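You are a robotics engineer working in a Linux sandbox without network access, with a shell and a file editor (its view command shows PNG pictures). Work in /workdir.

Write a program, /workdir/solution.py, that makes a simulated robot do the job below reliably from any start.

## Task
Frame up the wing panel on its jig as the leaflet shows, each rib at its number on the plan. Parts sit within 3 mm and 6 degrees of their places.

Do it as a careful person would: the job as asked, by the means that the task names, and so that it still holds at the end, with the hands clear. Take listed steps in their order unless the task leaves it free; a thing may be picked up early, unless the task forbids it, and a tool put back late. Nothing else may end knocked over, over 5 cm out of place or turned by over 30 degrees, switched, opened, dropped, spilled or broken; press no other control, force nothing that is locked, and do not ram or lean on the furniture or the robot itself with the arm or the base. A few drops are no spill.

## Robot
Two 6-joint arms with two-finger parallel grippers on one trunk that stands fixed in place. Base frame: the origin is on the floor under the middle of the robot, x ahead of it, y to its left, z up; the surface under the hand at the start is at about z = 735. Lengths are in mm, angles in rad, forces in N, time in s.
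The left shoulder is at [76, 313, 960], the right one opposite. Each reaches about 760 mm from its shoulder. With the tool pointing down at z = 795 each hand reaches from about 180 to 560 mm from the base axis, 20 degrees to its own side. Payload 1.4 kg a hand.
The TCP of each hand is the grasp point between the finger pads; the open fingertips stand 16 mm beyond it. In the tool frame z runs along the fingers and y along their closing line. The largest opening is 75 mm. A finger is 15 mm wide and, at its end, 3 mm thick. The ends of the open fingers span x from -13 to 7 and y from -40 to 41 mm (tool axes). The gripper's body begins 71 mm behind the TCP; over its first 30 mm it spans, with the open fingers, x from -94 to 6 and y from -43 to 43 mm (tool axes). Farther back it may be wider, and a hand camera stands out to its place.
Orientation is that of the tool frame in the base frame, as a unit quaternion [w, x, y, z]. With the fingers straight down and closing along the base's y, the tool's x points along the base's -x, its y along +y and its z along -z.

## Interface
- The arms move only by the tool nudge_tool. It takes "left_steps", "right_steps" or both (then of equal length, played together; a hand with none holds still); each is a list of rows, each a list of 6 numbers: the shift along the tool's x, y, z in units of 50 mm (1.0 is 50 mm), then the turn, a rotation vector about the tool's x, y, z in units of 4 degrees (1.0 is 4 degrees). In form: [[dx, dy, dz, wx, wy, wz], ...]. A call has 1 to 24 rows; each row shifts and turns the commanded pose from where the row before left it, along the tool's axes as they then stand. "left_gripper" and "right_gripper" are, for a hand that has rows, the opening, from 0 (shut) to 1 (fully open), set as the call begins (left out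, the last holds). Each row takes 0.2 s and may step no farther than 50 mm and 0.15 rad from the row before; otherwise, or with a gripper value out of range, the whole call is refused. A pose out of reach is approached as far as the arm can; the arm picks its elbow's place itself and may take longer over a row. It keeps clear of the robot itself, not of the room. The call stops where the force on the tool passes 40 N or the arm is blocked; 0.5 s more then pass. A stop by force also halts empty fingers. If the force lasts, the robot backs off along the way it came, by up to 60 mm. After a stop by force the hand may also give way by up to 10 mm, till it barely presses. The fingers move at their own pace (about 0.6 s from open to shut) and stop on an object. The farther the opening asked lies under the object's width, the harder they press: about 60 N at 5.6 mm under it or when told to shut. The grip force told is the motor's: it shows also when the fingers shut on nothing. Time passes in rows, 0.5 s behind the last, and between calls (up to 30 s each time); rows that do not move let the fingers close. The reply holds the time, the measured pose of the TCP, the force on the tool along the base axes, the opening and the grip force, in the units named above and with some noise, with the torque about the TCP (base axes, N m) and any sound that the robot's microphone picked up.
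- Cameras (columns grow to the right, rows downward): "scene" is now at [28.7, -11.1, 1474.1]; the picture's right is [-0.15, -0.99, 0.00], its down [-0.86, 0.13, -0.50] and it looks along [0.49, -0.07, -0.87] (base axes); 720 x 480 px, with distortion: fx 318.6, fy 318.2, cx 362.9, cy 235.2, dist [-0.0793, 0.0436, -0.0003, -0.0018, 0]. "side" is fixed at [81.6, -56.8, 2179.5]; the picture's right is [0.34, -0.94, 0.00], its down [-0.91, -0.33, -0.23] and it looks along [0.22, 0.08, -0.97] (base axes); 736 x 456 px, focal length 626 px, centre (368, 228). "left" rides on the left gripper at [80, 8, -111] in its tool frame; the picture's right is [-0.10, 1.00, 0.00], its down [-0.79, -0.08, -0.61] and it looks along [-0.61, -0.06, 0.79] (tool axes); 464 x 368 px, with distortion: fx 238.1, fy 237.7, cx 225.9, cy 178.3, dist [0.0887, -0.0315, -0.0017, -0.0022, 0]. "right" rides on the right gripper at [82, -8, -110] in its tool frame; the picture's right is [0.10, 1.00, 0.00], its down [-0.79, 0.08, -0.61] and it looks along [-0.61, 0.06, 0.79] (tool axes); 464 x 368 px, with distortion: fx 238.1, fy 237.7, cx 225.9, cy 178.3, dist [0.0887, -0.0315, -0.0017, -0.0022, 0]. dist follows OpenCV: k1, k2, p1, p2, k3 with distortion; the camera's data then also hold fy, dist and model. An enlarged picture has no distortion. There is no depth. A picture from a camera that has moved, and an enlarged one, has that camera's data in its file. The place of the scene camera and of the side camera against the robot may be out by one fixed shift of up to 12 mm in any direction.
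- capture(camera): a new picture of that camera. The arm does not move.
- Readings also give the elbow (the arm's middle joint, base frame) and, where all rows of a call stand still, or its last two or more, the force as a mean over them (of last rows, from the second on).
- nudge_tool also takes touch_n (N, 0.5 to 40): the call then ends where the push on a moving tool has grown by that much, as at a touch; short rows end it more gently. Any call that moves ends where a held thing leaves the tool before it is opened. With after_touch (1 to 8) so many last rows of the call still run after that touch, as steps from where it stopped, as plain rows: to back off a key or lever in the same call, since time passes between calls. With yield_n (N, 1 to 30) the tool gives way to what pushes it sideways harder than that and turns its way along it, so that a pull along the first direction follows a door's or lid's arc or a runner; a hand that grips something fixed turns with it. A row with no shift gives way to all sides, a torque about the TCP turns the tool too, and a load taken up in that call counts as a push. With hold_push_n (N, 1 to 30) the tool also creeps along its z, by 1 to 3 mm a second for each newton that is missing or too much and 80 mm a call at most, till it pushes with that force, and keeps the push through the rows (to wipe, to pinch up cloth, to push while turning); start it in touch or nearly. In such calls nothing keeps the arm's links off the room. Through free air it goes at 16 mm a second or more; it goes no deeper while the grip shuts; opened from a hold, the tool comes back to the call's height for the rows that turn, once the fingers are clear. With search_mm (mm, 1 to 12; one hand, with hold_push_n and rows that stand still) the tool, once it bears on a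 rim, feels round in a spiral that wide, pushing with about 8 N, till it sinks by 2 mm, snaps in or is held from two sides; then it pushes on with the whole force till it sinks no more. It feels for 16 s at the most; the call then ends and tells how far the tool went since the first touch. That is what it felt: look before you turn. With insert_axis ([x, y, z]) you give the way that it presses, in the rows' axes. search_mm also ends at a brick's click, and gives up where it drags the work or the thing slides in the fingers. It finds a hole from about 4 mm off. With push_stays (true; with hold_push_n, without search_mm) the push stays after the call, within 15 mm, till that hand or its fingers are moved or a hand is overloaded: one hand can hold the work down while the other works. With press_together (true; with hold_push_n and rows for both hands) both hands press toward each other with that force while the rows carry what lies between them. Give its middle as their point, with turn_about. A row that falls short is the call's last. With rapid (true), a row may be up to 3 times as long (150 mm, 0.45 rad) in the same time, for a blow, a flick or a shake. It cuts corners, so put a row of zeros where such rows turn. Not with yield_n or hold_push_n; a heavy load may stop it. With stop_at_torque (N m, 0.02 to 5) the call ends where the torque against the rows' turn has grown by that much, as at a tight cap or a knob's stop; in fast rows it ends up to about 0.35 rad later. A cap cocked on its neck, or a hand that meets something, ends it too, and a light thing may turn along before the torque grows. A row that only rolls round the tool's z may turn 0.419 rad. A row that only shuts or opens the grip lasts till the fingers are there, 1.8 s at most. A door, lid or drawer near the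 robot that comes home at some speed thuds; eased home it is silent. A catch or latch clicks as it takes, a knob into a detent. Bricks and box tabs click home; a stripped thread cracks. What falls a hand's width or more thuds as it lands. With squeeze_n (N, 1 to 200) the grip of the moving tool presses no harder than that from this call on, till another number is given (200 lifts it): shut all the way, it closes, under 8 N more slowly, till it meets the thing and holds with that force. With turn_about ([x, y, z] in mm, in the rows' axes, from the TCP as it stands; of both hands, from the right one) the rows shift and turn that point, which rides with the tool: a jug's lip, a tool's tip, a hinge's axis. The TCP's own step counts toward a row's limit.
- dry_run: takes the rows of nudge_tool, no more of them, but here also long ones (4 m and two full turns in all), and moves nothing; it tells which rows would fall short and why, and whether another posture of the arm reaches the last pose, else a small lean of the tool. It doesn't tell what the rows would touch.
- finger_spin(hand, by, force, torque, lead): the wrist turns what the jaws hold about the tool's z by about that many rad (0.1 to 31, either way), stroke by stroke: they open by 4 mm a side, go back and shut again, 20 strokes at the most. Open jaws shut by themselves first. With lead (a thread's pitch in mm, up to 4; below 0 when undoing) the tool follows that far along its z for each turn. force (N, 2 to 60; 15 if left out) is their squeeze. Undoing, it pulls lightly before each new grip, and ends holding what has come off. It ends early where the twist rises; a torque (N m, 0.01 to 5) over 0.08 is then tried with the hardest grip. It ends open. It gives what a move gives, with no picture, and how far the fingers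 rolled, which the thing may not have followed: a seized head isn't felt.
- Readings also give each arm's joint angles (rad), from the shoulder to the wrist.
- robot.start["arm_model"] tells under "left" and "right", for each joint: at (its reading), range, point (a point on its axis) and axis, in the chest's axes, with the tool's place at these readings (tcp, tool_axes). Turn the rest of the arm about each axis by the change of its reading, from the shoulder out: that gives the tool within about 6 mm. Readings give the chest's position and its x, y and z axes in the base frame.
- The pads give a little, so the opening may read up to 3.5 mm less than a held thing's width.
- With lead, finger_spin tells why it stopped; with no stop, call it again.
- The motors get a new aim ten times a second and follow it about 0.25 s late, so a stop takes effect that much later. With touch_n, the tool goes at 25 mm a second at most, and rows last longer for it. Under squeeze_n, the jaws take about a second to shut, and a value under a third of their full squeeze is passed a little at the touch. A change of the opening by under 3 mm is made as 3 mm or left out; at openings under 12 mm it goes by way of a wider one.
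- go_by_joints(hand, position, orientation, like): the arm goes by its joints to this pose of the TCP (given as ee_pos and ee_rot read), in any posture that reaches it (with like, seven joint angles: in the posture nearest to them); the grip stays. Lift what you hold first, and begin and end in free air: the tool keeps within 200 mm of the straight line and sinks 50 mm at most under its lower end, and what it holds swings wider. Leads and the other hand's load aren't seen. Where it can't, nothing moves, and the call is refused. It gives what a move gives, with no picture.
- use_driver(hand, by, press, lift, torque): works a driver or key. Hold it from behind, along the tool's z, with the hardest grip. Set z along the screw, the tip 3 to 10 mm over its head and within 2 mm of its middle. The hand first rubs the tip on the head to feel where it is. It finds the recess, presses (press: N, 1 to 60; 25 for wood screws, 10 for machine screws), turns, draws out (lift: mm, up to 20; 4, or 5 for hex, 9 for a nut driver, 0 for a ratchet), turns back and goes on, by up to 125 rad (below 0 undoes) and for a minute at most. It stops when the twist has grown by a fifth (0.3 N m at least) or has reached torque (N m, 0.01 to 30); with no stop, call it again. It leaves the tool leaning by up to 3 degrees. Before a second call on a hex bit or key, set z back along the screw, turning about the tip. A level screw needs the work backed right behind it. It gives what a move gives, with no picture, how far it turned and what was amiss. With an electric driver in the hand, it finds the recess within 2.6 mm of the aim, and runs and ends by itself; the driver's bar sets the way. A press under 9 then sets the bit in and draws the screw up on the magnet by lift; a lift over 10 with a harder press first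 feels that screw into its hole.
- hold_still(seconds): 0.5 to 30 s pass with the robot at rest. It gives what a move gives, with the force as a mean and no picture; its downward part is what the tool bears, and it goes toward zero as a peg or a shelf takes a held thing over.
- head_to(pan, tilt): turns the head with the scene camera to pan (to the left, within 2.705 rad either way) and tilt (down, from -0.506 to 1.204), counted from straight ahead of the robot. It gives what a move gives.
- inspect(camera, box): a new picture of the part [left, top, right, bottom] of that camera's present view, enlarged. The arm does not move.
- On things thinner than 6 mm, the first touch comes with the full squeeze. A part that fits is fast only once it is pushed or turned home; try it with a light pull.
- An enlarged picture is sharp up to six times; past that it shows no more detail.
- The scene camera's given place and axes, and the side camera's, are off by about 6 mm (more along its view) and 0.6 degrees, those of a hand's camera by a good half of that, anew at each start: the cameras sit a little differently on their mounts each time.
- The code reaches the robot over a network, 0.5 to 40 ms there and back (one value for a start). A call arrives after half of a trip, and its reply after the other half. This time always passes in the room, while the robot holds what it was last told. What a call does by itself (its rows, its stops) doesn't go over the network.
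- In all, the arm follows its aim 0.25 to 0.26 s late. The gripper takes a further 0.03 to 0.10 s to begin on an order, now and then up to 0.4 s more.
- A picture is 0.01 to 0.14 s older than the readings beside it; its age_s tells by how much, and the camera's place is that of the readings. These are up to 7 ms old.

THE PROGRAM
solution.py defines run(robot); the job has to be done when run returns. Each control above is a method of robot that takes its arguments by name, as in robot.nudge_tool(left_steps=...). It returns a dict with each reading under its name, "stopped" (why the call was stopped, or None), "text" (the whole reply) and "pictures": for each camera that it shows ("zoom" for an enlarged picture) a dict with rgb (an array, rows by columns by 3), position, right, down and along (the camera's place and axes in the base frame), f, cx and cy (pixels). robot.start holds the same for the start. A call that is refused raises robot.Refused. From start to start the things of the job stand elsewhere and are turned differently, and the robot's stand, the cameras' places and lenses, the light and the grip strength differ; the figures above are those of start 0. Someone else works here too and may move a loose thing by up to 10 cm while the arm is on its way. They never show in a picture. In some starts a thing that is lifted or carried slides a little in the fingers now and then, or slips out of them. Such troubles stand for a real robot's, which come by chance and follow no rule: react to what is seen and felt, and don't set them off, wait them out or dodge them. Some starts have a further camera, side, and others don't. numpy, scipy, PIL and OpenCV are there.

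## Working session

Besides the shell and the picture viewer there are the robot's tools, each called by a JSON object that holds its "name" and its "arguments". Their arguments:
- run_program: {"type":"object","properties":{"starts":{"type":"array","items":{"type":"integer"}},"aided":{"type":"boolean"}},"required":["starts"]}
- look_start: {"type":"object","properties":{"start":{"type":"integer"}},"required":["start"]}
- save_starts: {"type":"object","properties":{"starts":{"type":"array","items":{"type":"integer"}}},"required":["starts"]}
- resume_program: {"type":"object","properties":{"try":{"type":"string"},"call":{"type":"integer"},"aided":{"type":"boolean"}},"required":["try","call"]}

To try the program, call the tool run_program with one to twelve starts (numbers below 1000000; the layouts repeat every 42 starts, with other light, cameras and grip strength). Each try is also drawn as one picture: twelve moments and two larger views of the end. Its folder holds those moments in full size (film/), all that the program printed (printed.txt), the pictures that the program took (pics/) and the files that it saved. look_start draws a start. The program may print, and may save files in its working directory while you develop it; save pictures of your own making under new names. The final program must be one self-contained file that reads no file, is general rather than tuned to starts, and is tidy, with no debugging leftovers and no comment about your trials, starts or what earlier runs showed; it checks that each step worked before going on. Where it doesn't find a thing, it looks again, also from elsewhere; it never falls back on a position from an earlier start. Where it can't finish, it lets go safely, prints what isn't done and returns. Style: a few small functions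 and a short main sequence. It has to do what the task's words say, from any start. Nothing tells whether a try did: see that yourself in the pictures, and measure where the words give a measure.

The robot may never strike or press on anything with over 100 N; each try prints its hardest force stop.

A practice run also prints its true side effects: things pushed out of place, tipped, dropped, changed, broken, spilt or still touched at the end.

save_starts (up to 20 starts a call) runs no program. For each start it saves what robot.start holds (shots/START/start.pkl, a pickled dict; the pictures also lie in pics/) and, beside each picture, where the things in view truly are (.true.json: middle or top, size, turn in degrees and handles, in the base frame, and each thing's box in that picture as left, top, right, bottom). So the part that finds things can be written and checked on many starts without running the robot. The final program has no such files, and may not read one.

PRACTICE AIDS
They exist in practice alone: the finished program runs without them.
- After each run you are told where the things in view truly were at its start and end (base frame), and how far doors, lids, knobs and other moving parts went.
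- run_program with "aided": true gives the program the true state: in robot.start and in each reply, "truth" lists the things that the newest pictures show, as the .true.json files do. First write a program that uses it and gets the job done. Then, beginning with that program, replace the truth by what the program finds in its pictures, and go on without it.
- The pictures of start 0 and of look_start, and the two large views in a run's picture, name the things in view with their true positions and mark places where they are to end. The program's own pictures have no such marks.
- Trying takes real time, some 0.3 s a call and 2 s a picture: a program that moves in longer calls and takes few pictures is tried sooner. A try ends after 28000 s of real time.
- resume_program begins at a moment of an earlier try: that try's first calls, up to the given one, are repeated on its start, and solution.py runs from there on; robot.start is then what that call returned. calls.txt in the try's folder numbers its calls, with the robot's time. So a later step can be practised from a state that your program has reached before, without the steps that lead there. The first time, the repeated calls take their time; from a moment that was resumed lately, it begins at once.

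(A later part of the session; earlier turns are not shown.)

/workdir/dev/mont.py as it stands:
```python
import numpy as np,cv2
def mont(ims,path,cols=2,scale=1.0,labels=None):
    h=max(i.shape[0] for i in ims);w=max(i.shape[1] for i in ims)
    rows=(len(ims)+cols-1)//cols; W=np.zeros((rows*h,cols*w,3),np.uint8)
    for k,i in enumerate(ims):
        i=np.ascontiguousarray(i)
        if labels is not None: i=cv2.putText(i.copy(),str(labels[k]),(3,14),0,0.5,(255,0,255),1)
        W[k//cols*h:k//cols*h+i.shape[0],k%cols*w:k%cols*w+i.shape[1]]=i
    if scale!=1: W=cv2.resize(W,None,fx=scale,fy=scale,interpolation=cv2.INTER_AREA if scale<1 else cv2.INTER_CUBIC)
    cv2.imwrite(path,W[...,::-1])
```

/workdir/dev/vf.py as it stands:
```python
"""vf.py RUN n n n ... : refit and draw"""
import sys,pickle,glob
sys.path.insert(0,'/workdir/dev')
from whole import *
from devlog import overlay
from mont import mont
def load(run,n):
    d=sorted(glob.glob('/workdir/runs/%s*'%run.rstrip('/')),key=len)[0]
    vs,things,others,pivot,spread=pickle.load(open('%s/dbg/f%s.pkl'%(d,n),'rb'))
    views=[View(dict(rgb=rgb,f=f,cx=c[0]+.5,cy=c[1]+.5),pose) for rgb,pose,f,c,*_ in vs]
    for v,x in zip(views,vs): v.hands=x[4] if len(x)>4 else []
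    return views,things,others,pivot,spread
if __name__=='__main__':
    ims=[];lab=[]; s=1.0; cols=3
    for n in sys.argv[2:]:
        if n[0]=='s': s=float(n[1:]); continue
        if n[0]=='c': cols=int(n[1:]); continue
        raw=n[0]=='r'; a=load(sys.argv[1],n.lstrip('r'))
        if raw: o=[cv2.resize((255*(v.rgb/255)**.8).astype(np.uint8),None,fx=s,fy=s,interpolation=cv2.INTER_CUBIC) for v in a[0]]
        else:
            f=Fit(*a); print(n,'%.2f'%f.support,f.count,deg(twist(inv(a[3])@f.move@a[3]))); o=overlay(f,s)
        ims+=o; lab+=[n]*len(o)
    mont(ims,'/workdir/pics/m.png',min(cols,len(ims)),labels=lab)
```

{"name": "run_program", "arguments": {"starts": [3,4,6,7,9,10,13,15,16,17,18,19], "aided": true}}

```text
start 3: the program ran to its end; ended at 1266 s after 653 calls; force stops 1, the hardest at 40 N; side effects: none; picture: runs/030_start3/film.png
truly, at the start (base frame, mm): wing jig middle [443.0, -20.0, 761.0], turned -90.0 degrees; leading edge strip middle [630.0, -14.0, 767.0], turned -93.0 degrees; trailing edge strip middle [584.0, -14.0, 762.0], turned -84.0 degrees; slotted spar web middle [309.0, -10.0, 756.0], turned -90.0 degrees; numbered rib middle [411.0, -365.0, 759.0], turned -180.0 degrees; numbered rib middle [411.0, 332.0, 759.0], turned 180.0 degrees; numbered rib middle [523.0, -362.0, 758.0], turned 180.0 degrees; numbered rib middle [523.0, 334.0, 758.0], turned 180.0 degrees; numbered rib middle [355.0, -360.0, 758.0], turned -180.0 degrees; numbered rib middle [355.0, 337.0, 757.0], turned -180.0 degrees; numbered rib middle [467.0, -357.0, 757.0], turned 180.0 degrees; numbered rib middle [467.0, 339.0, 756.0], turned 180.0 degrees; numbered rib middle [579.0, 340.0, 756.0], turned 180.0 degrees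; top spar middle [277.0, -20.0, 762.0], turned -90.0 degrees; wing tip block middle [586.0, -334.0, 753.0], turned -4.0 degrees; green project board middle [455.0, -20.0, 747.0], turned -90.0 degrees
truly, at the end (base frame, mm): wing jig middle [443.0, -20.0, 761.0], turned -90.0 degrees; leading edge strip middle [362.0, -13.0, 771.0], turned -90.0 degrees; trailing edge strip middle [503.0, -14.0, 766.0], turned -90.0 degrees; slotted spar web middle [408.0, -10.0, 772.0], turned -90.0 degrees; numbered rib middle [435.0, 170.0, 775.0], turned -90.0 degrees; numbered rib middle [434.0, 125.0, 775.0], turned -90.0 degrees; numbered rib middle [433.0, 80.0, 774.0], turned -90.0 degrees; numbered rib middle [432.0, 35.0, 774.0], turned -90.0 degrees; numbered rib middle [430.0, -10.0, 774.0], turned -90.0 degrees; numbered rib middle [429.0, -55.0, 773.0], turned -90.0 degrees; numbered rib middle [428.0, -100.0, 773.0], turned -90.0 degrees; numbered rib middle [426.0, -145.0, 772.0], turned -90.0 degrees; numbered rib middle [425.0, -190.0, 772.0], turned -90.0 degrees; top spar middle [408.0, -8.0, 781.0], turned -90.0 degrees; wing tip block middle [586.0, -334.0, 753.0], turned -4.0 degrees; racing drone middle [408.0, 781.0, 963.0], turned -2.0 degrees
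tip block: the tip block is out of reach
tip block: the tip block is out of reach
tip block: the tip block is out of reach
tip block: the tip block is out of reach
tip block: the tip block is out of reach
tip block: the tip block is out of reach
tip block: the tip block is out of reach
the tip block is not in its place

start 4: the program ran to its end; ended at 1150 s after 604 calls; force stops 0; side effects: none; picture: runs/030_start4/film.png
truly, at the start (base frame, mm): wing jig middle [443.0, 30.0, 761.0], turned -90.0 degrees; leading edge strip middle [630.0, 36.0, 767.0], turned -93.0 degrees; trailing edge strip middle [584.0, 36.0, 762.0], turned -84.0 degrees; slotted spar web middle [309.0, 40.0, 756.0], turned -90.0 degrees; numbered rib middle [411.0, -315.0, 759.0], turned -180.0 degrees; numbered rib middle [411.0, 382.0, 759.0], turned 180.0 degrees; numbered rib middle [523.0, -312.0, 758.0], turned 180.0 degrees; numbered rib middle [523.0, 384.0, 758.0], turned 180.0 degrees; numbered rib middle [355.0, -310.0, 758.0], turned -180.0 degrees; numbered rib middle [355.0, 387.0, 757.0], turned -180.0 degrees; numbered rib middle [467.0, -307.0, 757.0], turned 180.0 degrees; numbered rib middle [467.0, 389.0, 756.0], turned 180.0 degrees; numbered rib middle [579.0, 390.0, 756.0], turned 180.0 degrees; top spar middle [277.0, 30.0, 762.0], turned -90.0 degrees; wing tip block middle [586.0, -284.0, 753.0], turned -4.0 degrees; green project board middle [455.0, 30.0, 747.0], turned -90.0 degrees
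truly, at the end (base frame, mm): wing jig middle [443.0, 30.0, 761.0], turned -90.0 degrees; leading edge strip middle [362.0, 36.0, 771.0], turned -90.0 degrees; trailing edge strip middle [504.0, 35.0, 766.0], turned -90.0 degrees; slotted spar web middle [408.0, 40.0, 772.0], turned -90.0 degrees; numbered rib middle [435.0, 220.0, 775.0], turned -90.0 degrees; numbered rib middle [434.0, 175.0, 775.0], turned -90.0 degrees; numbered rib middle [433.0, 130.0, 774.0], turned -90.0 degrees; numbered rib middle [432.0, 85.0, 774.0], turned -90.0 degrees; numbered rib middle [430.0, 40.0, 774.0], turned -90.0 degrees; numbered rib middle [429.0, -5.0, 773.0], turned -90.0 degrees; numbered rib middle [428.0, -50.0, 773.0], turned -90.0 degrees; numbered rib middle [427.0, -95.0, 772.0], turned -90.0 degrees; numbered rib middle [425.0, -141.0, 772.0], turned -90.0 degrees; top spar middle [409.0, 41.0, 781.0], turned -90.0 degrees; wing tip block middle [586.0, -284.0, 753.0], turned -4.0 degrees; racing drone middle [408.0, 831.0, 963.0], turned -2.0 degrees
tip block: the tip block is out of reach
tip block: the tip block is out of reach
tip block: the tip block is out of reach
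tip block: the tip block is out of reach
tip block: the tip block is out of reach
tip block: the tip block is out of reach
tip block: the tip block is out of reach
the tip block is not in its place

start 6: the program ran to its end; ended at 1402 s after 616 calls; force stops 0; side effects: none; picture: runs/030_start6/film.png
truly, at the start (base frame, mm): wing jig middle [393.0, -120.0, 761.0], turned -90.0 degrees; leading edge strip middle [580.0, -114.0, 767.0], turned -93.0 degrees; trailing edge strip middle [534.0, -114.0, 762.0], turned -84.0 degrees; slotted spar web middle [259.0, -110.0, 756.0], turned -90.0 degrees; numbered rib middle [361.0, -465.0, 759.0], turned -180.0 degrees; numbered rib middle [361.0, 232.0, 759.0], turned 180.0 degrees; numbered rib middle [473.0, -462.0, 758.0], turned 180.0 degrees; numbered rib middle [473.0, 234.0, 758.0], turned 180.0 degrees; numbered rib middle [305.0, -460.0, 758.0], turned -180.0 degrees; numbered rib middle [305.0, 237.0, 757.0], turned -180.0 degrees; numbered rib middle [417.0, -457.0, 757.0], turned 180.0 degrees; numbered rib middle [417.0, 239.0, 756.0], turned 180.0 degrees; numbered rib middle [529.0, 240.0, 756.0], turned 180.0 degrees; top spar middle [227.0, -120.0, 762.0], turned -90.0 degrees; wing tip block middle [536.0, -434.0, 753.0], turned -4.0 degrees; green project board middle [405.0, -120.0, 747.0], turned -90.0 degrees
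truly, at the end (base frame, mm): wing jig middle [393.0, -120.0, 761.0], turned -90.0 degrees; leading edge strip middle [312.0, -114.0, 771.0], turned -90.0 degrees; trailing edge strip middle [454.0, -114.0, 766.0], turned -90.0 degrees; slotted spar web middle [358.0, -110.0, 772.0], turned -90.0 degrees; numbered rib middle [385.0, 70.0, 775.0], turned -90.0 degrees; numbered rib middle [384.0, 25.0, 775.0], turned -90.0 degrees; numbered rib middle [382.0, -20.0, 774.0], turned -90.0 degrees; numbered rib middle [381.0, -65.0, 774.0], turned -90.0 degrees; numbered rib middle [380.0, -110.0, 774.0], turned -91.0 degrees; numbered rib middle [379.0, -155.0, 773.0], turned -90.0 degrees; numbered rib middle [377.0, -200.0, 773.0], turned -90.0 degrees; numbered rib middle [376.0, -245.0, 772.0], turned -90.0 degrees; numbered rib middle [375.0, -290.0, 772.0], turned -90.0 degrees; top spar middle [358.0, -107.0, 781.0], turned -90.0 degrees; wing tip block middle [375.0, -316.0, 769.0], turned -90.0 degrees; carbon arm middle [149.0, 584.0, 952.0], turned 3.0 degrees

start 7: the program ran to its end; ended at 1392 s after 672 calls; force stops 0; side effects: none; picture: runs/030_start7/film.png
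truly, at the start (base frame, mm): wing jig middle [443.0, -120.0, 761.0], turned -90.0 degrees; leading edge strip middle [630.0, -114.0, 767.0], turned -93.0 degrees; trailing edge strip middle [584.0, -114.0, 762.0], turned -84.0 degrees; slotted spar web middle [309.0, -110.0, 756.0], turned -90.0 degrees; numbered rib middle [411.0, -465.0, 759.0], turned -180.0 degrees; numbered rib middle [411.0, 232.0, 759.0], turned 180.0 degrees; numbered rib middle [523.0, -462.0, 758.0], turned 180.0 degrees; numbered rib middle [523.0, 234.0, 758.0], turned 180.0 degrees; numbered rib middle [355.0, -460.0, 758.0], turned -180.0 degrees; numbered rib middle [355.0, 237.0, 757.0], turned -180.0 degrees; numbered rib middle [467.0, -457.0, 757.0], turned 180.0 degrees; numbered rib middle [467.0, 239.0, 756.0], turned 180.0 degrees; numbered rib middle [579.0, 240.0, 756.0], turned 180.0 degrees; top spar middle [277.0, -120.0, 762.0], turned -90.0 degrees; wing tip block middle [586.0, -434.0, 753.0], turned -4.0 degrees; carbon arm middle [199.0, 584.0, 952.0], turned 3.0 degrees
truly, at the end (base frame, mm): wing jig middle [443.0, -120.0, 761.0], turned -90.0 degrees; leading edge strip middle [362.0, -113.0, 771.0], turned -90.0 degrees; trailing edge strip middle [504.0, -113.0, 766.0], turned -90.0 degrees; slotted spar web middle [409.0, -110.0, 772.0], turned -90.0 degrees; numbered rib middle [436.0, 70.0, 775.0], turned -90.0 degrees; numbered rib middle [434.0, 25.0, 775.0], turned -90.0 degrees; numbered rib middle [433.0, -20.0, 774.0], turned -90.0 degrees; numbered rib middle [432.0, -65.0, 774.0], turned -90.0 degrees; numbered rib middle [430.0, -109.0, 774.0], turned -90.0 degrees; numbered rib middle [429.0, -154.0, 773.0], turned -90.0 degrees; numbered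 rib middle [428.0, -200.0, 773.0], turned -90.0 degrees; numbered rib middle [427.0, -245.0, 772.0], turned -90.0 degrees; numbered rib middle [425.0, -290.0, 772.0], turned -90.0 degrees; top spar middle [409.0, -107.0, 781.0], turned -90.0 degrees; wing tip block middle [319.0, -575.0, 752.0], turned 155.0 degrees; carbon arm middle [199.0, 584.0, 952.0], turned 3.0 degrees
tip block: the tip block is not between the fingers
tip block: the tip block is not found
tip block: the tip block is not found
tip block: the tip block is not found
tip block: the tip block is not found
tip block: the tip block is not found
the tip block is not in its place

start 9: the program ran to its end; ended at 1271 s after 650 calls; force stops 0; side effects: none; picture: runs/030_start9/film.png
truly, at the start (base frame, mm): wing jig middle [443.0, -70.0, 761.0], turned -90.0 degrees; leading edge strip middle [630.0, -64.0, 767.0], turned -93.0 degrees; trailing edge strip middle [584.0, -64.0, 762.0], turned -84.0 degrees; slotted spar web middle [309.0, -60.0, 756.0], turned -90.0 degrees; numbered rib middle [411.0, -415.0, 759.0], turned -180.0 degrees; numbered rib middle [411.0, 282.0, 759.0], turned 180.0 degrees; numbered rib middle [523.0, -412.0, 758.0], turned 180.0 degrees; numbered rib middle [523.0, 284.0, 758.0], turned 180.0 degrees; numbered rib middle [355.0, -410.0, 758.0], turned -180.0 degrees; numbered rib middle [355.0, 287.0, 757.0], turned -180.0 degrees; numbered rib middle [467.0, -407.0, 757.0], turned 180.0 degrees; numbered rib middle [467.0, 289.0, 756.0], turned 180.0 degrees; numbered rib middle [579.0, 290.0, 756.0], turned 180.0 degrees; top spar middle [277.0, -70.0, 762.0], turned -90.0 degrees; wing tip block middle [586.0, -384.0, 753.0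], turned -4.0 degrees; racing drone middle [408.0, 731.0, 963.0], turned -2.0 degrees
truly, at the end (base frame, mm): wing jig middle [443.0, -70.0, 761.0], turned -90.0 degrees; leading edge strip middle [362.0, -64.0, 771.0], turned -90.0 degrees; trailing edge strip middle [504.0, -64.0, 766.0], turned -90.0 degrees; slotted spar web middle [408.0, -60.0, 772.0], turned -90.0 degrees; numbered rib middle [435.0, 121.0, 775.0], turned -90.0 degrees; numbered rib middle [434.0, 75.0, 775.0], turned -90.0 degrees; numbered rib middle [433.0, 30.0, 774.0], turned -90.0 degrees; numbered rib middle [432.0, -15.0, 774.0], turned -90.0 degrees; numbered rib middle [430.0, -60.0, 774.0], turned -90.0 degrees; numbered rib middle [429.0, -105.0, 773.0], turned -90.0 degrees; numbered rib middle [428.0, -150.0, 773.0], turned -90.0 degrees; numbered rib middle [427.0, -194.0, 772.0], turned -90.0 degrees; numbered rib middle [425.0, -240.0, 772.0], turned -90.0 degrees; top spar middle [409.0, -56.0, 781.0], turned -90.0 degrees; wing tip block middle [586.0, -384.0, 753.0], turned -4.0 degrees; racing drone middle [408.0, 731.0, 963.0], turned -2.0 degrees
tip block: the tip block is out of reach
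tip block: the tip block is out of reach
tip block: the tip block is out of reach
tip block: the tip block is out of reach
tip block: the tip block is out of reach
tip block: the tip block is out of reach
tip block: the tip block is out of reach
the tip block is not in its place

start 10: the program ran to its end; ended at 1239 s after 635 calls; force stops 0; side effects: none; picture: runs/030_start10/film.png
truly, at the start (base frame, mm): wing jig middle [443.0, 30.0, 761.0], turned -90.0 degrees; leading edge strip middle [630.0, 36.0, 767.0], turned -93.0 degrees; trailing edge strip middle [584.0, 36.0, 762.0], turned -84.0 degrees; slotted spar web middle [309.0, 40.0, 756.0], turned -90.0 degrees; numbered rib middle [411.0, -315.0, 759.0], turned -180.0 degrees; numbered rib middle [411.0, 382.0, 759.0], turned 180.0 degrees; numbered rib middle [523.0, -312.0, 758.0], turned 180.0 degrees; numbered rib middle [523.0, 384.0, 758.0], turned 180.0 degrees; numbered rib middle [355.0, -310.0, 758.0], turned -180.0 degrees; numbered rib middle [355.0, 387.0, 757.0], turned -180.0 degrees; numbered rib middle [467.0, -307.0, 757.0], turned 180.0 degrees; numbered rib middle [467.0, 389.0, 756.0], turned 180.0 degrees; numbered rib middle [579.0, 390.0, 756.0], turned 180.0 degrees; top spar middle [277.0, 30.0, 762.0], turned -90.0 degrees; wing tip block middle [586.0, -284.0, 753.0], turned -4.0 degrees; green project board middle [455.0, 30.0, 747.0], turned -90.0 degrees
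truly, at the end (base frame, mm): wing jig middle [443.0, 30.0, 761.0], turned -90.0 degrees; leading edge strip middle [362.0, 36.0, 771.0], turned -90.0 degrees; trailing edge strip middle [503.0, 36.0, 766.0], turned -90.0 degrees; slotted spar web middle [408.0, 40.0, 772.0], turned -90.0 degrees; numbered rib middle [435.0, 220.0, 775.0], turned -90.0 degrees; numbered rib middle [434.0, 175.0, 775.0], turned -90.0 degrees; numbered rib middle [432.0, 130.0, 774.0], turned -90.0 degrees; numbered rib middle [431.0, 85.0, 774.0], turned -90.0 degrees; numbered rib middle [430.0, 40.0, 774.0], turned -90.0 degrees; numbered rib middle [429.0, -5.0, 773.0], turned -90.0 degrees; numbered rib middle [427.0, -50.0, 773.0], turned -90.0 degrees; numbered rib middle [426.0, -95.0, 772.0], turned -90.0 degrees; numbered rib middle [425.0, -140.0, 772.0], turned -90.0 degrees; top spar middle [408.0, 41.0, 781.0], turned -90.0 degrees; wing tip block middle [586.0, -284.0, 753.0], turned -4.0 degrees; carbon arm middle [199.0, 734.0, 952.0], turned 3.0 degrees
tip block: the tip block is out of reach
tip block: the tip block is out of reach
tip block: the tip block is out of reach
tip block: the tip block is out of reach
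tip block: the tip block is out of reach
tip block: the tip block is out of reach
tip block: the tip block is out of reach
the tip block is not in its place

start 13: the program ran to its end; ended at 1055 s after 479 calls; force stops 0; side effects: none; picture: runs/030_start13/film.png
truly, at the start (base frame, mm): wing jig middle [393.0, 80.0, 761.0], turned -90.0 degrees; leading edge strip middle [580.0, 86.0, 767.0], turned -93.0 degrees; trailing edge strip middle [534.0, 86.0, 762.0], turned -84.0 degrees; slotted spar web middle [259.0, 90.0, 756.0], turned -90.0 degrees; numbered rib middle [361.0, -265.0, 759.0], turned -180.0 degrees; numbered rib middle [361.0, 432.0, 759.0], turned 180.0 degrees; numbered rib middle [473.0, -262.0, 758.0], turned 180.0 degrees; numbered rib middle [473.0, 434.0, 758.0], turned 180.0 degrees; numbered rib middle [305.0, -260.0, 758.0], turned -180.0 degrees; numbered rib middle [305.0, 437.0, 757.0], turned -180.0 degrees; numbered rib middle [417.0, -257.0, 757.0], turned 180.0 degrees; numbered rib middle [417.0, 439.0, 756.0], turned 180.0 degrees; numbered rib middle [529.0, 440.0, 756.0], turned 180.0 degrees; top spar middle [227.0, 80.0, 762.0], turned -90.0 degrees; wing tip block middle [536.0, -234.0, 753.0], turned -4.0 degrees; green project board middle [405.0, 80.0, 747.0], turned -90.0 degrees
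truly, at the end (base frame, mm): wing jig middle [393.0, 80.0, 761.0], turned -90.0 degrees; leading edge strip middle [313.0, 85.0, 771.0], turned -90.0 degrees; trailing edge strip middle [454.0, 85.0, 766.0], turned -90.0 degrees; slotted spar web middle [358.0, 90.0, 772.0], turned -90.0 degrees; numbered rib middle [385.0, 270.0, 775.0], turned -90.0 degrees; numbered rib middle [384.0, 225.0, 775.0], turned -90.0 degrees; numbered rib middle [382.0, 180.0, 774.0], turned -90.0 degrees; numbered rib middle [381.0, 135.0, 774.0], turned -90.0 degrees; numbered rib middle [380.0, 90.0, 774.0], turned -90.0 degrees; numbered rib middle [378.0, 45.0, 773.0], turned -90.0 degrees; numbered rib middle [377.0, 0.0, 773.0], turned -90.0 degrees; numbered rib middle [376.0, -45.0, 772.0], turned -91.0 degrees; numbered rib middle [374.0, -90.0, 772.0], turned -90.0 degrees; top spar middle [358.0, 91.0, 781.0], turned -90.0 degrees; wing tip block middle [375.0, -117.0, 769.0], turned -90.0 degrees; racing drone middle [358.0, 881.0, 963.0], turned -2.0 degrees

start 15: the program ran to its end; ended at 1216 s after 617 calls; force stops 0; side effects: none; picture: runs/030_start15/film.png
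truly, at the start (base frame, mm): wing jig middle [443.0, -20.0, 761.0], turned -90.0 degrees; leading edge strip middle [630.0, -14.0, 767.0], turned -93.0 degrees; trailing edge strip middle [584.0, -14.0, 762.0], turned -84.0 degrees; slotted spar web middle [309.0, -10.0, 756.0], turned -90.0 degrees; numbered rib middle [411.0, -365.0, 759.0], turned -180.0 degrees; numbered rib middle [411.0, 332.0, 759.0], turned 180.0 degrees; numbered rib middle [523.0, -362.0, 758.0], turned 180.0 degrees; numbered rib middle [523.0, 334.0, 758.0], turned 180.0 degrees; numbered rib middle [355.0, -360.0, 758.0], turned -180.0 degrees; numbered rib middle [355.0, 337.0, 757.0], turned -180.0 degrees; numbered rib middle [467.0, -357.0, 757.0], turned 180.0 degrees; numbered rib middle [467.0, 339.0, 756.0], turned 180.0 degrees; numbered rib middle [579.0, 340.0, 756.0], turned 180.0 degrees; top spar middle [277.0, -20.0, 762.0], turned -90.0 degrees; wing tip block middle [586.0, -334.0, 753.0], turned -4.0 degrees; green project board middle [455.0, -20.0, 747.0], turned -90.0 degrees
truly, at the end (base frame, mm): wing jig middle [443.0, -20.0, 761.0], turned -90.0 degrees; leading edge strip middle [362.0, -13.0, 771.0], turned -90.0 degrees; trailing edge strip middle [504.0, -14.0, 766.0], turned -90.0 degrees; slotted spar web middle [409.0, -10.0, 772.0], turned -90.0 degrees; numbered rib middle [435.0, 170.0, 775.0], turned -90.0 degrees; numbered rib middle [434.0, 125.0, 775.0], turned -90.0 degrees; numbered rib middle [433.0, 80.0, 774.0], turned -90.0 degrees; numbered rib middle [432.0, 35.0, 774.0], turned -90.0 degrees; numbered rib middle [430.0, -10.0, 774.0], turned -90.0 degrees; numbered rib middle [429.0, -55.0, 773.0], turned -90.0 degrees; numbered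 rib middle [428.0, -100.0, 773.0], turned -90.0 degrees; numbered rib middle [426.0, -145.0, 772.0], turned -90.0 degrees; numbered rib middle [425.0, -190.0, 772.0], turned -90.0 degrees; top spar middle [409.0, -10.0, 781.0], turned -90.0 degrees; wing tip block middle [586.0, -334.0, 753.0], turned -4.0 degrees; racing drone middle [408.0, 781.0, 963.0], turned -2.0 degrees
tip block: the tip block is out of reach
tip block: the tip block is out of reach
tip block: the tip block is out of reach
tip block: the tip block is out of reach
tip block: the tip block is out of reach
tip block: the tip block is out of reach
tip block: the tip block is out of reach
the tip block is not in its place

start 16: the program ran to its end; ended at 1324 s after 598 calls; force stops 0; side effects: none; picture: runs/030_start16/film.png
truly, at the start (base frame, mm): wing jig middle [393.0, -120.0, 761.0], turned -90.0 degrees; leading edge strip middle [580.0, -114.0, 767.0], turned -93.0 degrees; trailing edge strip middle [534.0, -114.0, 762.0], turned -84.0 degrees; slotted spar web middle [259.0, -110.0, 756.0], turned -90.0 degrees; numbered rib middle [361.0, -465.0, 759.0], turned -180.0 degrees; numbered rib middle [361.0, 232.0, 759.0], turned 180.0 degrees; numbered rib middle [473.0, -462.0, 758.0], turned 180.0 degrees; numbered rib middle [473.0, 234.0, 758.0], turned 180.0 degrees; numbered rib middle [305.0, -460.0, 758.0], turned -180.0 degrees; numbered rib middle [305.0, 237.0, 757.0], turned -180.0 degrees; numbered rib middle [417.0, -457.0, 757.0], turned 180.0 degrees; numbered rib middle [417.0, 239.0, 756.0], turned 180.0 degrees; numbered rib middle [529.0, 240.0, 756.0], turned 180.0 degrees; top spar middle [227.0, -120.0, 762.0], turned -90.0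 degrees; wing tip block middle [536.0, -434.0, 753.0], turned -4.0 degrees; green project board middle [405.0, -120.0, 747.0], turned -90.0 degrees
truly, at the end (base frame, mm): wing jig middle [393.0, -120.0, 761.0], turned -90.0 degrees; leading edge strip middle [312.0, -114.0, 771.0], turned -90.0 degrees; trailing edge strip middle [453.0, -114.0, 766.0], turned -90.0 degrees; slotted spar web middle [358.0, -110.0, 772.0], turned -90.0 degrees; numbered rib middle [385.0, 71.0, 775.0], turned -90.0 degrees; numbered rib middle [384.0, 25.0, 775.0], turned -90.0 degrees; numbered rib middle [382.0, -20.0, 774.0], turned -90.0 degrees; numbered rib middle [381.0, -65.0, 774.0], turned -90.0 degrees; numbered rib middle [380.0, -110.0, 774.0], turned -90.0 degrees; numbered rib middle [379.0, -155.0, 773.0], turned -90.0 degrees; numbered rib middle [377.0, -200.0, 773.0], turned -90.0 degrees; numbered rib middle [376.0, -245.0, 772.0], turned -90.0 degrees; numbered rib middle [375.0, -290.0, 772.0], turned -90.0 degrees; top spar middle [358.0, -107.0, 781.0], turned -90.0 degrees; wing tip block middle [375.0, -316.0, 769.0], turned -90.0 degrees; carbon arm middle [149.0, 584.0, 952.0], turned 3.0 degrees

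start 17: the program ran to its end; ended at 1340 s after 699 calls; force stops 0; side effects: none; picture: runs/030_start17/film.png
truly, at the start (base frame, mm): wing jig middle [443.0, -120.0, 761.0], turned -90.0 degrees; leading edge strip middle [630.0, -114.0, 767.0], turned -93.0 degrees; trailing edge strip middle [584.0, -114.0, 762.0], turned -84.0 degrees; slotted spar web middle [309.0, -110.0, 756.0], turned -90.0 degrees; numbered rib middle [411.0, -465.0, 759.0], turned -180.0 degrees; numbered rib middle [411.0, 232.0, 759.0], turned 180.0 degrees; numbered rib middle [523.0, -462.0, 758.0], turned 180.0 degrees; numbered rib middle [523.0, 234.0, 758.0], turned 180.0 degrees; numbered rib middle [355.0, -460.0, 758.0], turned -180.0 degrees; numbered rib middle [355.0, 237.0, 757.0], turned -180.0 degrees; numbered rib middle [467.0, -457.0, 757.0], turned 180.0 degrees; numbered rib middle [467.0, 239.0, 756.0], turned 180.0 degrees; numbered rib middle [579.0, 240.0, 756.0], turned 180.0 degrees; top spar middle [277.0, -120.0, 762.0], turned -90.0 degrees; wing tip block middle [586.0, -434.0, 753.0], turned -4.0 degrees; carbon arm middle [199.0, 584.0, 952.0], turned 3.0 degrees
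truly, at the end (base frame, mm): wing jig middle [447.0, -120.0, 761.0], turned -90.0 degrees; leading edge strip middle [367.0, -114.0, 771.0], turned -90.0 degrees; trailing edge strip middle [515.0, -114.0, 774.0], turned -96.0 degrees; slotted spar web middle [412.0, -110.0, 772.0], turned -90.0 degrees; numbered rib middle [439.0, 70.0, 775.0], turned -90.0 degrees; numbered rib middle [438.0, 25.0, 775.0], turned -90.0 degrees; numbered rib middle [437.0, -20.0, 774.0], turned -90.0 degrees; numbered rib middle [435.0, -65.0, 774.0], turned -90.0 degrees; numbered rib middle [434.0, -110.0, 774.0], turned -90.0 degrees; numbered rib middle [433.0, -155.0, 773.0], turned -90.0 degrees; numbered rib middle [432.0, -200.0, 773.0], turned -90.0 degrees; numbered rib middle [431.0, -245.0, 772.0], turned -90.0 degrees; numbered rib middle [430.0, -290.0, 772.0], turned -90.0 degrees; top spar middle [413.0, -108.0, 781.0], turned -90.0 degrees; wing tip block middle [315.0, -572.0, 753.0], turned 154.0 degrees; carbon arm middle [199.0, 584.0, 952.0], turned 3.0 degrees
trailing edge: the right arm stopped in row 11 (right hand): the held thing left the tool; the commanded pose 
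trailing edge: the trailing edge is not between the fingers
trailing edge: the trailing edge is not between the fingers
trailing edge: the trailing edge is not where it was
trailing edge: the trailing edge is not where it was
trailing edge: the trailing edge is not between the fingers
trailing edge: the trailing edge is not between the fingers
the trailing edge is not in its place
tip block: the tip block is not between the fingers
tip block: the tip block is not found
tip block: the tip block is not found
tip block: the tip block is not found
tip block: the tip block is not found
tip block: the tip block is not found
the tip block is not in its place

start 18: the program ran to its end; ended at 1490 s after 721 calls; force stops 0; side effects: none; picture: runs/030_start18/film.png
truly, at the start (base frame, mm): wing jig middle [493.0, -70.0, 761.0], turned -90.0 degrees; leading edge strip middle [680.0, -64.0, 767.0], turned -93.0 degrees; trailing edge strip middle [634.0, -64.0, 762.0], turned -84.0 degrees; slotted spar web middle [359.0, -60.0, 756.0], turned -90.0 degrees; numbered rib middle [461.0, -415.0, 759.0], turned -180.0 degrees; numbered rib middle [461.0, 282.0, 759.0], turned 180.0 degrees; numbered rib middle [573.0, -412.0, 758.0], turned 180.0 degrees; numbered rib middle [573.0, 284.0, 758.0], turned 180.0 degrees; numbered rib middle [405.0, -410.0, 758.0], turned -180.0 degrees; numbered rib middle [405.0, 287.0, 757.0], turned -180.0 degrees; numbered rib middle [517.0, -407.0, 757.0], turned 180.0 degrees; numbered rib middle [517.0, 289.0, 756.0], turned 180.0 degrees; numbered rib middle [629.0, 290.0, 756.0], turned 180.0 degrees; top spar middle [327.0, -70.0, 762.0], turned -90.0 degrees; wing tip block middle [636.0, -384.0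, 753.0], turned -4.0 degrees; green project board middle [505.0, -70.0, 747.0], turned -90.0 degrees
truly, at the end (base frame, mm): wing jig middle [493.0, -70.0, 761.0], turned -90.0 degrees; leading edge strip middle [413.0, -64.0, 771.0], turned -90.0 degrees; trailing edge strip middle [554.0, -64.0, 766.0], turned -90.0 degrees; slotted spar web middle [458.0, -60.0, 772.0], turned -90.0 degrees; numbered rib middle [485.0, 120.0, 775.0], turned -90.0 degrees; numbered rib middle [484.0, 75.0, 775.0], turned -90.0 degrees; numbered rib middle [483.0, 30.0, 774.0], turned -90.0 degrees; numbered rib middle [482.0, -15.0, 774.0], turned -90.0 degrees; numbered rib middle [480.0, -60.0, 774.0], turned -90.0 degrees; numbered rib middle [479.0, -105.0, 773.0], turned -90.0 degrees; numbered rib middle [478.0, -150.0, 773.0], turned -90.0 degrees; numbered rib middle [477.0, -195.0, 772.0], turned -90.0 degrees; numbered rib middle [475.0, -240.0, 772.0], turned -90.0 degrees; top spar middle [459.0, -58.0, 781.0], turned -90.0 degrees; wing tip block middle [636.0, -384.0, 753.0], turned -4.0 degrees; carbon arm middle [249.0, 634.0, 952.0], turned 3.0 degrees
tip block: the tip block is out of reach
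tip block: the tip block is out of reach
tip block: the tip block is out of reach
tip block: the tip block is out of reach
tip block: the tip block is out of reach
tip block: the tip block is out of reach
tip block: the tip block is out of reach
the tip block is not in its place

start 19: the program ran to its end; ended at 1260 s after 565 calls; force stops 0; side effects: none; picture: runs/030_start19/film.png
truly, at the start (base frame, mm): wing jig middle [443.0, -70.0, 761.0], turned -90.0 degrees; leading edge strip middle [630.0, -64.0, 767.0], turned -93.0 degrees; trailing edge strip middle [584.0, -64.0, 762.0], turned -84.0 degrees; slotted spar web middle [309.0, -60.0, 756.0], turned -90.0 degrees; numbered rib middle [411.0, -415.0, 759.0], turned -180.0 degrees; numbered rib middle [411.0, 282.0, 759.0], turned 180.0 degrees; numbered rib middle [523.0, -412.0, 758.0], turned 180.0 degrees; numbered rib middle [523.0, 284.0, 758.0], turned 180.0 degrees; numbered rib middle [355.0, -410.0, 758.0], turned -180.0 degrees; numbered rib middle [355.0, 287.0, 757.0], turned -180.0 degrees; numbered rib middle [467.0, -407.0, 757.0], turned 180.0 degrees; numbered rib middle [467.0, 289.0, 756.0], turned 180.0 degrees; numbered rib middle [579.0, 290.0, 756.0], turned 180.0 degrees; top spar middle [277.0, -70.0, 762.0], turned -90.0 degrees; wing tip block middle [586.0, -384.0, 753.0], turned -4.0 degrees; green project board middle [455.0, -70.0, 747.0], turned -90.0 degrees
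truly, at the end (base frame, mm): wing jig middle [443.0, -70.0, 761.0], turned -90.0 degrees; leading edge strip middle [362.0, -64.0, 771.0], turned -90.0 degrees; trailing edge strip middle [504.0, -64.0, 766.0], turned -90.0 degrees; slotted spar web middle [408.0, -60.0, 772.0], turned -90.0 degrees; numbered rib middle [436.0, 120.0, 775.0], turned -90.0 degrees; numbered rib middle [434.0, 75.0, 775.0], turned -90.0 degrees; numbered rib middle [433.0, 30.0, 774.0], turned -90.0 degrees; numbered rib middle [431.0, -15.0, 774.0], turned -90.0 degrees; numbered rib middle [430.0, -60.0, 774.0], turned -90.0 degrees; numbered rib middle [428.0, -104.0, 773.0], turned -90.0 degrees; numbered rib middle [427.0, -150.0, 773.0], turned -90.0 degrees; numbered rib middle [425.0, -195.0, 772.0], turned -90.0 degrees; numbered rib middle [424.0, -240.0, 772.0], turned -90.0 degrees; top spar middle [408.0, -57.0, 781.0], turned -90.0 degrees; wing tip block middle [425.0, -266.0, 769.0], turned -89.0 degrees; racing drone middle [408.0, 731.0, 963.0], turned -2.0 degrees
```

```bash
cd /workdir; tail -3 dev/mem.log; sort -k2 -n dev/mem.log | tail -1; cat > dev/lg.sh <<'P'
#!/bin/bash
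# lg.sh RUN FROMTAG [N]: compact log from a checkpoint on
sed -n "/== checkpoint $2/,\$p" /workdir/runs/$1/log.txt | grep -v -E "^ *(register|settle|lower) |^ *\[|^parts|^SHORT" | head -${3:-40} | cut -c1-${4:-170}
P
chmod +x dev/lg.sh; for s in 3 4 6 7 9 10 13 15 16 17 18 19; do echo "$s: retries $(grep -c RETRY runs/030_start$s/log.txt) wide $(grep -c WIDE runs/030_start$s/log.txt) stops $(grep -c STOPPED runs/030_start$s/log.txt) short $(grep -c SHORT runs/030_start$s/log.txt) $(grep 'checkpoint tip' runs/030_start$s/log.txt)"; done; dev/lg.sh 030_start7 tip 30; dev/lg.sh 030_start17 tip 14
```

```text
15:58:38 283 3701 1 15.1445
15:59:08 283 3701 1 15.1445
15:59:38 283 3701 1 15.1445
15:09:33 1992 1992 25 2405.93
3: retries 3 wide 0 stops 1 short 1 == checkpoint tip block calls 538 robot time 1183.3 real 1707 cpu 110
4: retries 0 wide 0 stops 0 short 0 == checkpoint tip block calls 489 robot time 1069.5 real 1537 cpu 116
6: retries 1 wide 0 stops 0 short 0 == checkpoint tip block calls 582 robot time 1319.1 real 1918 cpu 107
7: retries 3 wide 1 stops 0 short 0 == checkpoint tip block calls 564 robot time 1271.7 real 1950 cpu 112
9: retries 2 wide 0 stops 0 short 0 == checkpoint tip block calls 535 robot time 1189.6 real 1736 cpu 108
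10: retries 1 wide 1 stops 0 short 0 == checkpoint tip block calls 520 robot time 1158.8 real 1781 cpu 111
13: retries 0 wide 0 stops 0 short 0 == checkpoint tip block calls 453 robot time 993.9 real 1512 cpu 102
15: retries 0 wide 0 stops 0 short 0 == checkpoint tip block calls 502 robot time 1133.7 real 1676 cpu 110
16: retries 4 wide 0 stops 0 short 0 == checkpoint tip block calls 555 robot time 1229.5 real 1794 cpu 114
17: retries 2 wide 4 stops 1 short 1 == checkpoint tip block calls 592 robot time 1220.0 real 1863 cpu 160
18: retries 1 wide 0 stops 0 short 0 == checkpoint tip block calls 606 robot time 1410.4 real 1999 cpu 108
19: retries 3 wide 0 stops 0 short 0 == checkpoint tip block calls 530 robot time 1172.5 real 1743 cpu 111
== checkpoint tip block calls 564 robot time 1271.7 real 1950 cpu 112
plan tip block 113.63 right [ -4.68 -20.8   22.63  -6.54 -24.42 -29.52] [ -99.68 -442.97  -16.      0.      0.    -90.01] 
  locate 0.88 258 [-0.   -0.05 -0.05 -0.04  0.04 -0.08] doubt [0.15 0.1  0.16 0.17 0.09 0.13] [f199]
  closed 45.20 52.00 [-0.45  0.57  0.75 -0.03 -0.16  0.32] 
plan tip block 3.00 right [  0.1  -23.5   23.57   0.    -5.     0.  ] [ -17.93 -173.05    0.      0.      0.      0.  ] 
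   WIDE 0.26 0.51 [ 9.65 40.67  2.72  6.86 -6.21  5.52] 
  locate 0.49 109 [-0.21 -0.31  0.03 -0.01  0.   -0.98] doubt [0.21 0.12 0.23 0.19 0.1  0.35] [f201]
  closed 0.00 36.60 [-0.8   0.86 -0.17 -0.02  0.31 -0.09] 
PRINT tip block: the tip block is not between the fingers
jig [0.29 0.82 0.82] [ 0.37  0.36 -0.   -0.   -0.   -0.  ] [f202]
confirm tip block [0.18 0.32] [ -21.94 -172.03   -5.45   -6.44    1.26   -0.17] [f203]
PRINT tip block: the tip block is not found
jig [0.29 0.82 0.82] [ 0.  0. -0. -0. -0. -0.] [f204]
PRINT tip block: the tip block is not found
jig [0.29 0.82 0.82] [ 0.04 -0.   -0.   -0.   -0.    0.  ] [f205]
PRINT tip block: the tip block is not found
jig [0.29 0.82 0.82] [-0.04  0.   -0.   -0.    0.   -0.  ] [f206]
PRINT tip block: the tip block is not found
jig [0.3  0.82 0.82] [ 0. -0. -0. -0.  0. -0.] [f207]
PRINT tip block: the tip block is not found
PRINT the tip block is not in its place
== checkpoint tip block calls 592 robot time 1220.0 real 1863 cpu 160
plan tip block 117.50 right [ -6.46 -19.77  21.74  -8.64 -32.24 -29.16] [-103.09 -441.56  -16.      0.      0.    -90.01] 
  locate 0.83 248 [-0.33  0.24  0.25 -0.02  0.03  0.1 ] doubt [0.2  0.11 0.15 0.16 0.08 0.14] [f274]
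  closed 44.90 53.30 [-0.26  0.6   0.56  0.07 -0.25  0.11] 
plan tip block 3.00 right [  0.1  -23.5   23.57   0.    -5.     0.  ] [ -17.93 -173.05    0.      0.      0.      0.  ] 
   WIDE 0.23 0.50 [11.27 41.28  0.18  8.13 -7.82  7.07] 
  locate 0.46 108 [-0.11 -0.09  0.01 -0.01 -0.   -0.46] doubt [0.21 0.12 0.24 0.19 0.1  0.38] [f276]
  closed 0.00 41.40 [-0.25  1.12  0.93 -0.04  0.38 -0.06] 
PRINT tip block: the tip block is not between the fingers
jig [0.27 0.76 0.76] [ 1.87  0.11 -0.   -0.   -0.    0.  ] [f277]
confirm trailing edge [0.68 0.44] [ 73.39   7.43   0.67  -6.13   5.91 -96.4 ] [f278]
confirm tip block [0.18 0.31] [ -21.97 -171.45   -5.37   -5.      1.29   -0.22] [f279]
PRINT tip block: the tip block is not found
jig [0.27 0.76 0.76] [ 0.  0. -0. -0. -0. -0.] [f280]
```

```bash
cd /workdir; sed -n "/== checkpoint trailing/,/== checkpoint spar/p" runs/030_start17/log.txt | grep -v -E "^ *(register) |^ *\[|^parts|^SHORT|^confirm (rib|top|tip|spar)" | head -60 | cut -c1-190; grep -h -B3 -A3 STOPPED runs/030_start3/log.txt | cut -c1-170
```

```text
== checkpoint trailing edge calls 90 robot time 192.4 real 329 cpu 34
plan trailing edge 43.28 right [   5.4    -1.58   12.48  -38.63    9.13 -174.25] [ 60.81   5.3    0.    -0.    -0.   -96.04] 
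      settle 1 5.53 [ 0.94  0.89  5.4   0.26 -0.44  0.34] 
  locate 0.91 115 [ 1.26 -0.08  0.    0.02 -0.02 -0.09] doubt [1.38 0.07 0.26 0.2  0.09 0.06] [f31]
      settle 5 1.28 [ 0.77  0.4   1.14 -0.15 -0.14  0.1 ] 
  closed 20.50 53.30 [ 0.53 -0.63 -0.71 -0.13  0.32  0.02] 
      settle 1 1.78 [-0.64  0.29  1.69 -0.16 -0.05  0.31] 
  sight trailing edge 0.90 255 moved [-1.51  0.29 -0.86  1.97  0.1   0.27] doubt [0.1  0.04 0.17 0.23 0.06 0.02] [f35]
  at [ 0.61  1.34 23.32 -0.35 -2.06  0.76] true [ 60.   7.  26. -89.   2.]
        STOPPED call 111 stopped in row 11 (right hand): the held thing left the tool; the commanded pose is now the measured one
  RETRY the right arm stopped in row 11 (right hand): the held thing left the tool; the commanded pose is now the measured one 
PRINT trailing edge: the right arm stopped in row 11 (right hand): the held thing left the tool; the commanded pose is now the measured one
jig [0.32 0.82 0.82] [ 0.15  0.04  0.   -0.   -0.   -0.  ] [f36]
confirm trailing edge [0.58 0.64] [ 72.31   8.26   5.26  -0.78   1.22 -95.86] [f37]
plan trailing edge 4.43 right [ -0.1    0.    14.07   7.85  -0.   179.84] [ 60.81   5.3    0.    -0.    -0.   -96.04] 
      settle 1 1.33 [-0.32 -0.65  1.22 -0.14 -0.09  0.09] 
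  locate 0.48 40 [ 0.    5.82  0.01 -0.    0.01 -0.11] doubt [2.   0.12 0.3  0.2  0.1  0.1 ] [f51]
      settle 4 1.23 [ 0.39  0.27  1.18  0.04 -0.11 -0.01] 
  closed 4.60 53.20 [-0.76  7.87  0.49  1.39  0.64  0.37] 
PRINT trailing edge: the trailing edge is not between the fingers
jig [0.32 0.82 0.82] [ 0.1  -0.02  0.   -0.   -0.   -0.  ] [f52]
confirm trailing edge [0.69 0.41] [ 74.13   7.48   2.61  -0.91   0.87 -96.08] [f53]
plan trailing edge 13.23 right [  5.4   -0.    13.13  38.96  -0.   175.75] [ 60.81   5.3    0.    -0.    -0.   -96.04] 
      settle 1 1.87 [ 0.84  0.09  1.78 -0.2  -0.25  0.2 ] 
  locate 0.47 57 [ 0.68  4.03 -0.1  -0.01 -0.03  0.13] doubt [1.81 0.11 0.29 0.2  0.1  0.07] [f67]
      settle 1 1.06 [ 0.24  0.22  1.03  0.03  0.04 -0.03] 
        TRUTH leading edge strip [ 364. -114.  771.  -90.    0.] change [2. 0. 0. 0. 0.]
  closed 4.80 53.00 [-0.03  7.28 -1.67  1.59  0.21  0.51] 
PRINT trailing edge: the trailing edge is not between the fingers
jig [0.32 0.82 0.82] [ 1.14  0.05  0.    0.   -0.    0.  ] [f68]
confirm trailing edge [0.62 0.67] [ 72.85   6.46   1.89  -0.23   1.17 -95.69] [f69]
plan trailing edge 5.40 right [ -0.1    0.    14.07   7.85  -0.   179.84] [ 60.81   5.3    0.    -0.    -0.   -96.04] 
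      settle 1 1.42 [-0.69 -1.21  1.01 -0.1   0.02  0.14] 
  locate 0.39 35 [-0.    3.07 -0.01 -0.   -0.   -0.4 ] doubt [2.   0.13 0.3  0.2  0.1  0.12] [f83]
PRINT trailing edge: the trailing edge is not where it was
jig [0.32 0.82 0.82] [-0. -0.  0. -0. -0.  0.] [f84]
confirm trailing edge [0.65 0.67] [ 72.51   7.11   2.25  -0.69   0.83 -96.11] [f85]
plan trailing edge 17.90 right [ -0.1    0.    14.07   7.85  -0.   179.84] [ 60.81   5.3    0.    -0.    -0.   -96.04] 
      settle 1 3.57 [ 1.05 -0.27  3.48  0.02 -0.34  0.21] 
  locate 0.45 40 [-0.    3.53  0.   -0.    0.    0.1 ] doubt [2.   0.12 0.3  0.2  0.1  0.09] [f99]
PRINT trailing edge: the trailing edge is not where it was
   WIDE 0.19 0.32 [ -1.81 -20.28   0.02  -0.01   0.02   0.02] 
jig [0.32 0.82 0.82] [ 0.  0.  0.  0. -0.  0.] [f100]
confirm trailing edge [0.62 0.66] [ 72.36   7.41   2.94  -0.77   0.9  -96.18] [f101]
plan trailing edge 12.92 right [  5.4   -0.    13.13  38.96  -0.   175.75] [ 60.81   5.3    0.    -0.    -0.   -96.04] 
      settle 1 1.96 [ 0.23 -0.25  1.94 -0.08 -0.21  0.2 ] 
   WIDE 0.42 0.56 [-8.92  4.47  0.15 -0.05  0.08 -0.02] 
  locate 0.56 58 [-8.92  4.47  0.15 -0.05  0.08 -0.02] doubt [1.6  0.11 0.28 0.2  0.09 0.07] [f115]
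      settle 1 0.56 [-0.45 -0.6  -0.1  -0.08  0.07  0.15] 
  closed 5.10 53.30 [-0.32  6.   -0.93  1.27  0.31  0.3 ] 
PRINT trailing edge: the trailing edge is not between the fingers
jig [0.32 0.82 0.82] [ 1.11  0.   -0.   -0.    0.   -0.  ] [f116]
confirm trailing edge [0.61 0.42] [ 73.19   7.77   1.83  -1.53   0.18 -96.5 ] [f117]
plan trailing edge 15.42 right [  5.4   -0.    13.13  38.96  -0.   175.75] [ 60.81   5.3    0.    -0.    -0.   -96.04] 
      settle 1 1.57 [ 0.14 -0.41  1.55 -0.2  -0.09  0.11] 
  locate 0.49 56 [ 3.55  4.12 -0.25  0.01 -0.09  0.58] doubt [1.54 0.11 0.28 0.2  0.09 0.07] [f131]
      settle 2 0.32 [ 0.41  0.09 -0.15  0.07  0.    0.09] 
        TRUTH wing jig [ 447. -120.  761.  -90.    0.] change [2. 0. 0. 0. 0.]
        TRUTH leading edge strip [ 367. -114.  771.  -90.    0.] change [2. 0. 0. 0. 0.]
  closed 5.10 52.70 [-0.03  5.78 -2.39  1.37  0.19  0.42] 
   register 0.89 408 [ 0.11  1.6  -1.71  0.5  -0.22 -0.  ] [f152]
  locate 0.90 152 [ 0.04  0.04  0.03  0.17 -0.01  0.03] doubt [0.21 0.07 0.28 0.19 0.1  0.11] [f153]
      settle 2 0.62 [ 0.67  0.14 -0.31  0.05 -0.29 -0.03] 
        STOPPED call 407 stopped in row 1 (right hand): the force on the tool passed its limit at 40 N (the readings are from after the stop); the commanded pose is now t
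SHORT ['stops so far: 1, the hardest at 40 N', 'stopped in row 1 (right hand): the force on the tool passed its limit at 40 N (the readings are from after the stop); the 
  closed 2.90 53.90 [-1.08  0.37 -2.28  0.01 -0.05  0.12] 
      settle 1 1.24 [ 0.73 -0.19  2.97  0.   -0.09  0.25] 
```

```bash
cd /workdir/dev; python3 vf.py 030_start7 r201 r202 s1 c2; cp ../pics/m.png ../pics/m1.png; python3 vf.py 030_start17 r35 r51 r36 s1 c3; python3 - <<'P'
import cv2,numpy as np
a,b=cv2.imread('../pics/m1.png'),cv2.imread('../pics/m.png'); w=max(a.shape[1],b.shape[1])
o=np.vstack([cv2.copyMakeBorder(x,0,0,0,w-x.shape[1],0) for x in (a,b)]); s=1500/w
cv2.imwrite('../pics/m.png',cv2.resize(o,None,fx=s,fy=s,interpolation=cv2.INTER_AREA))
P
```

```text
(no output)
```

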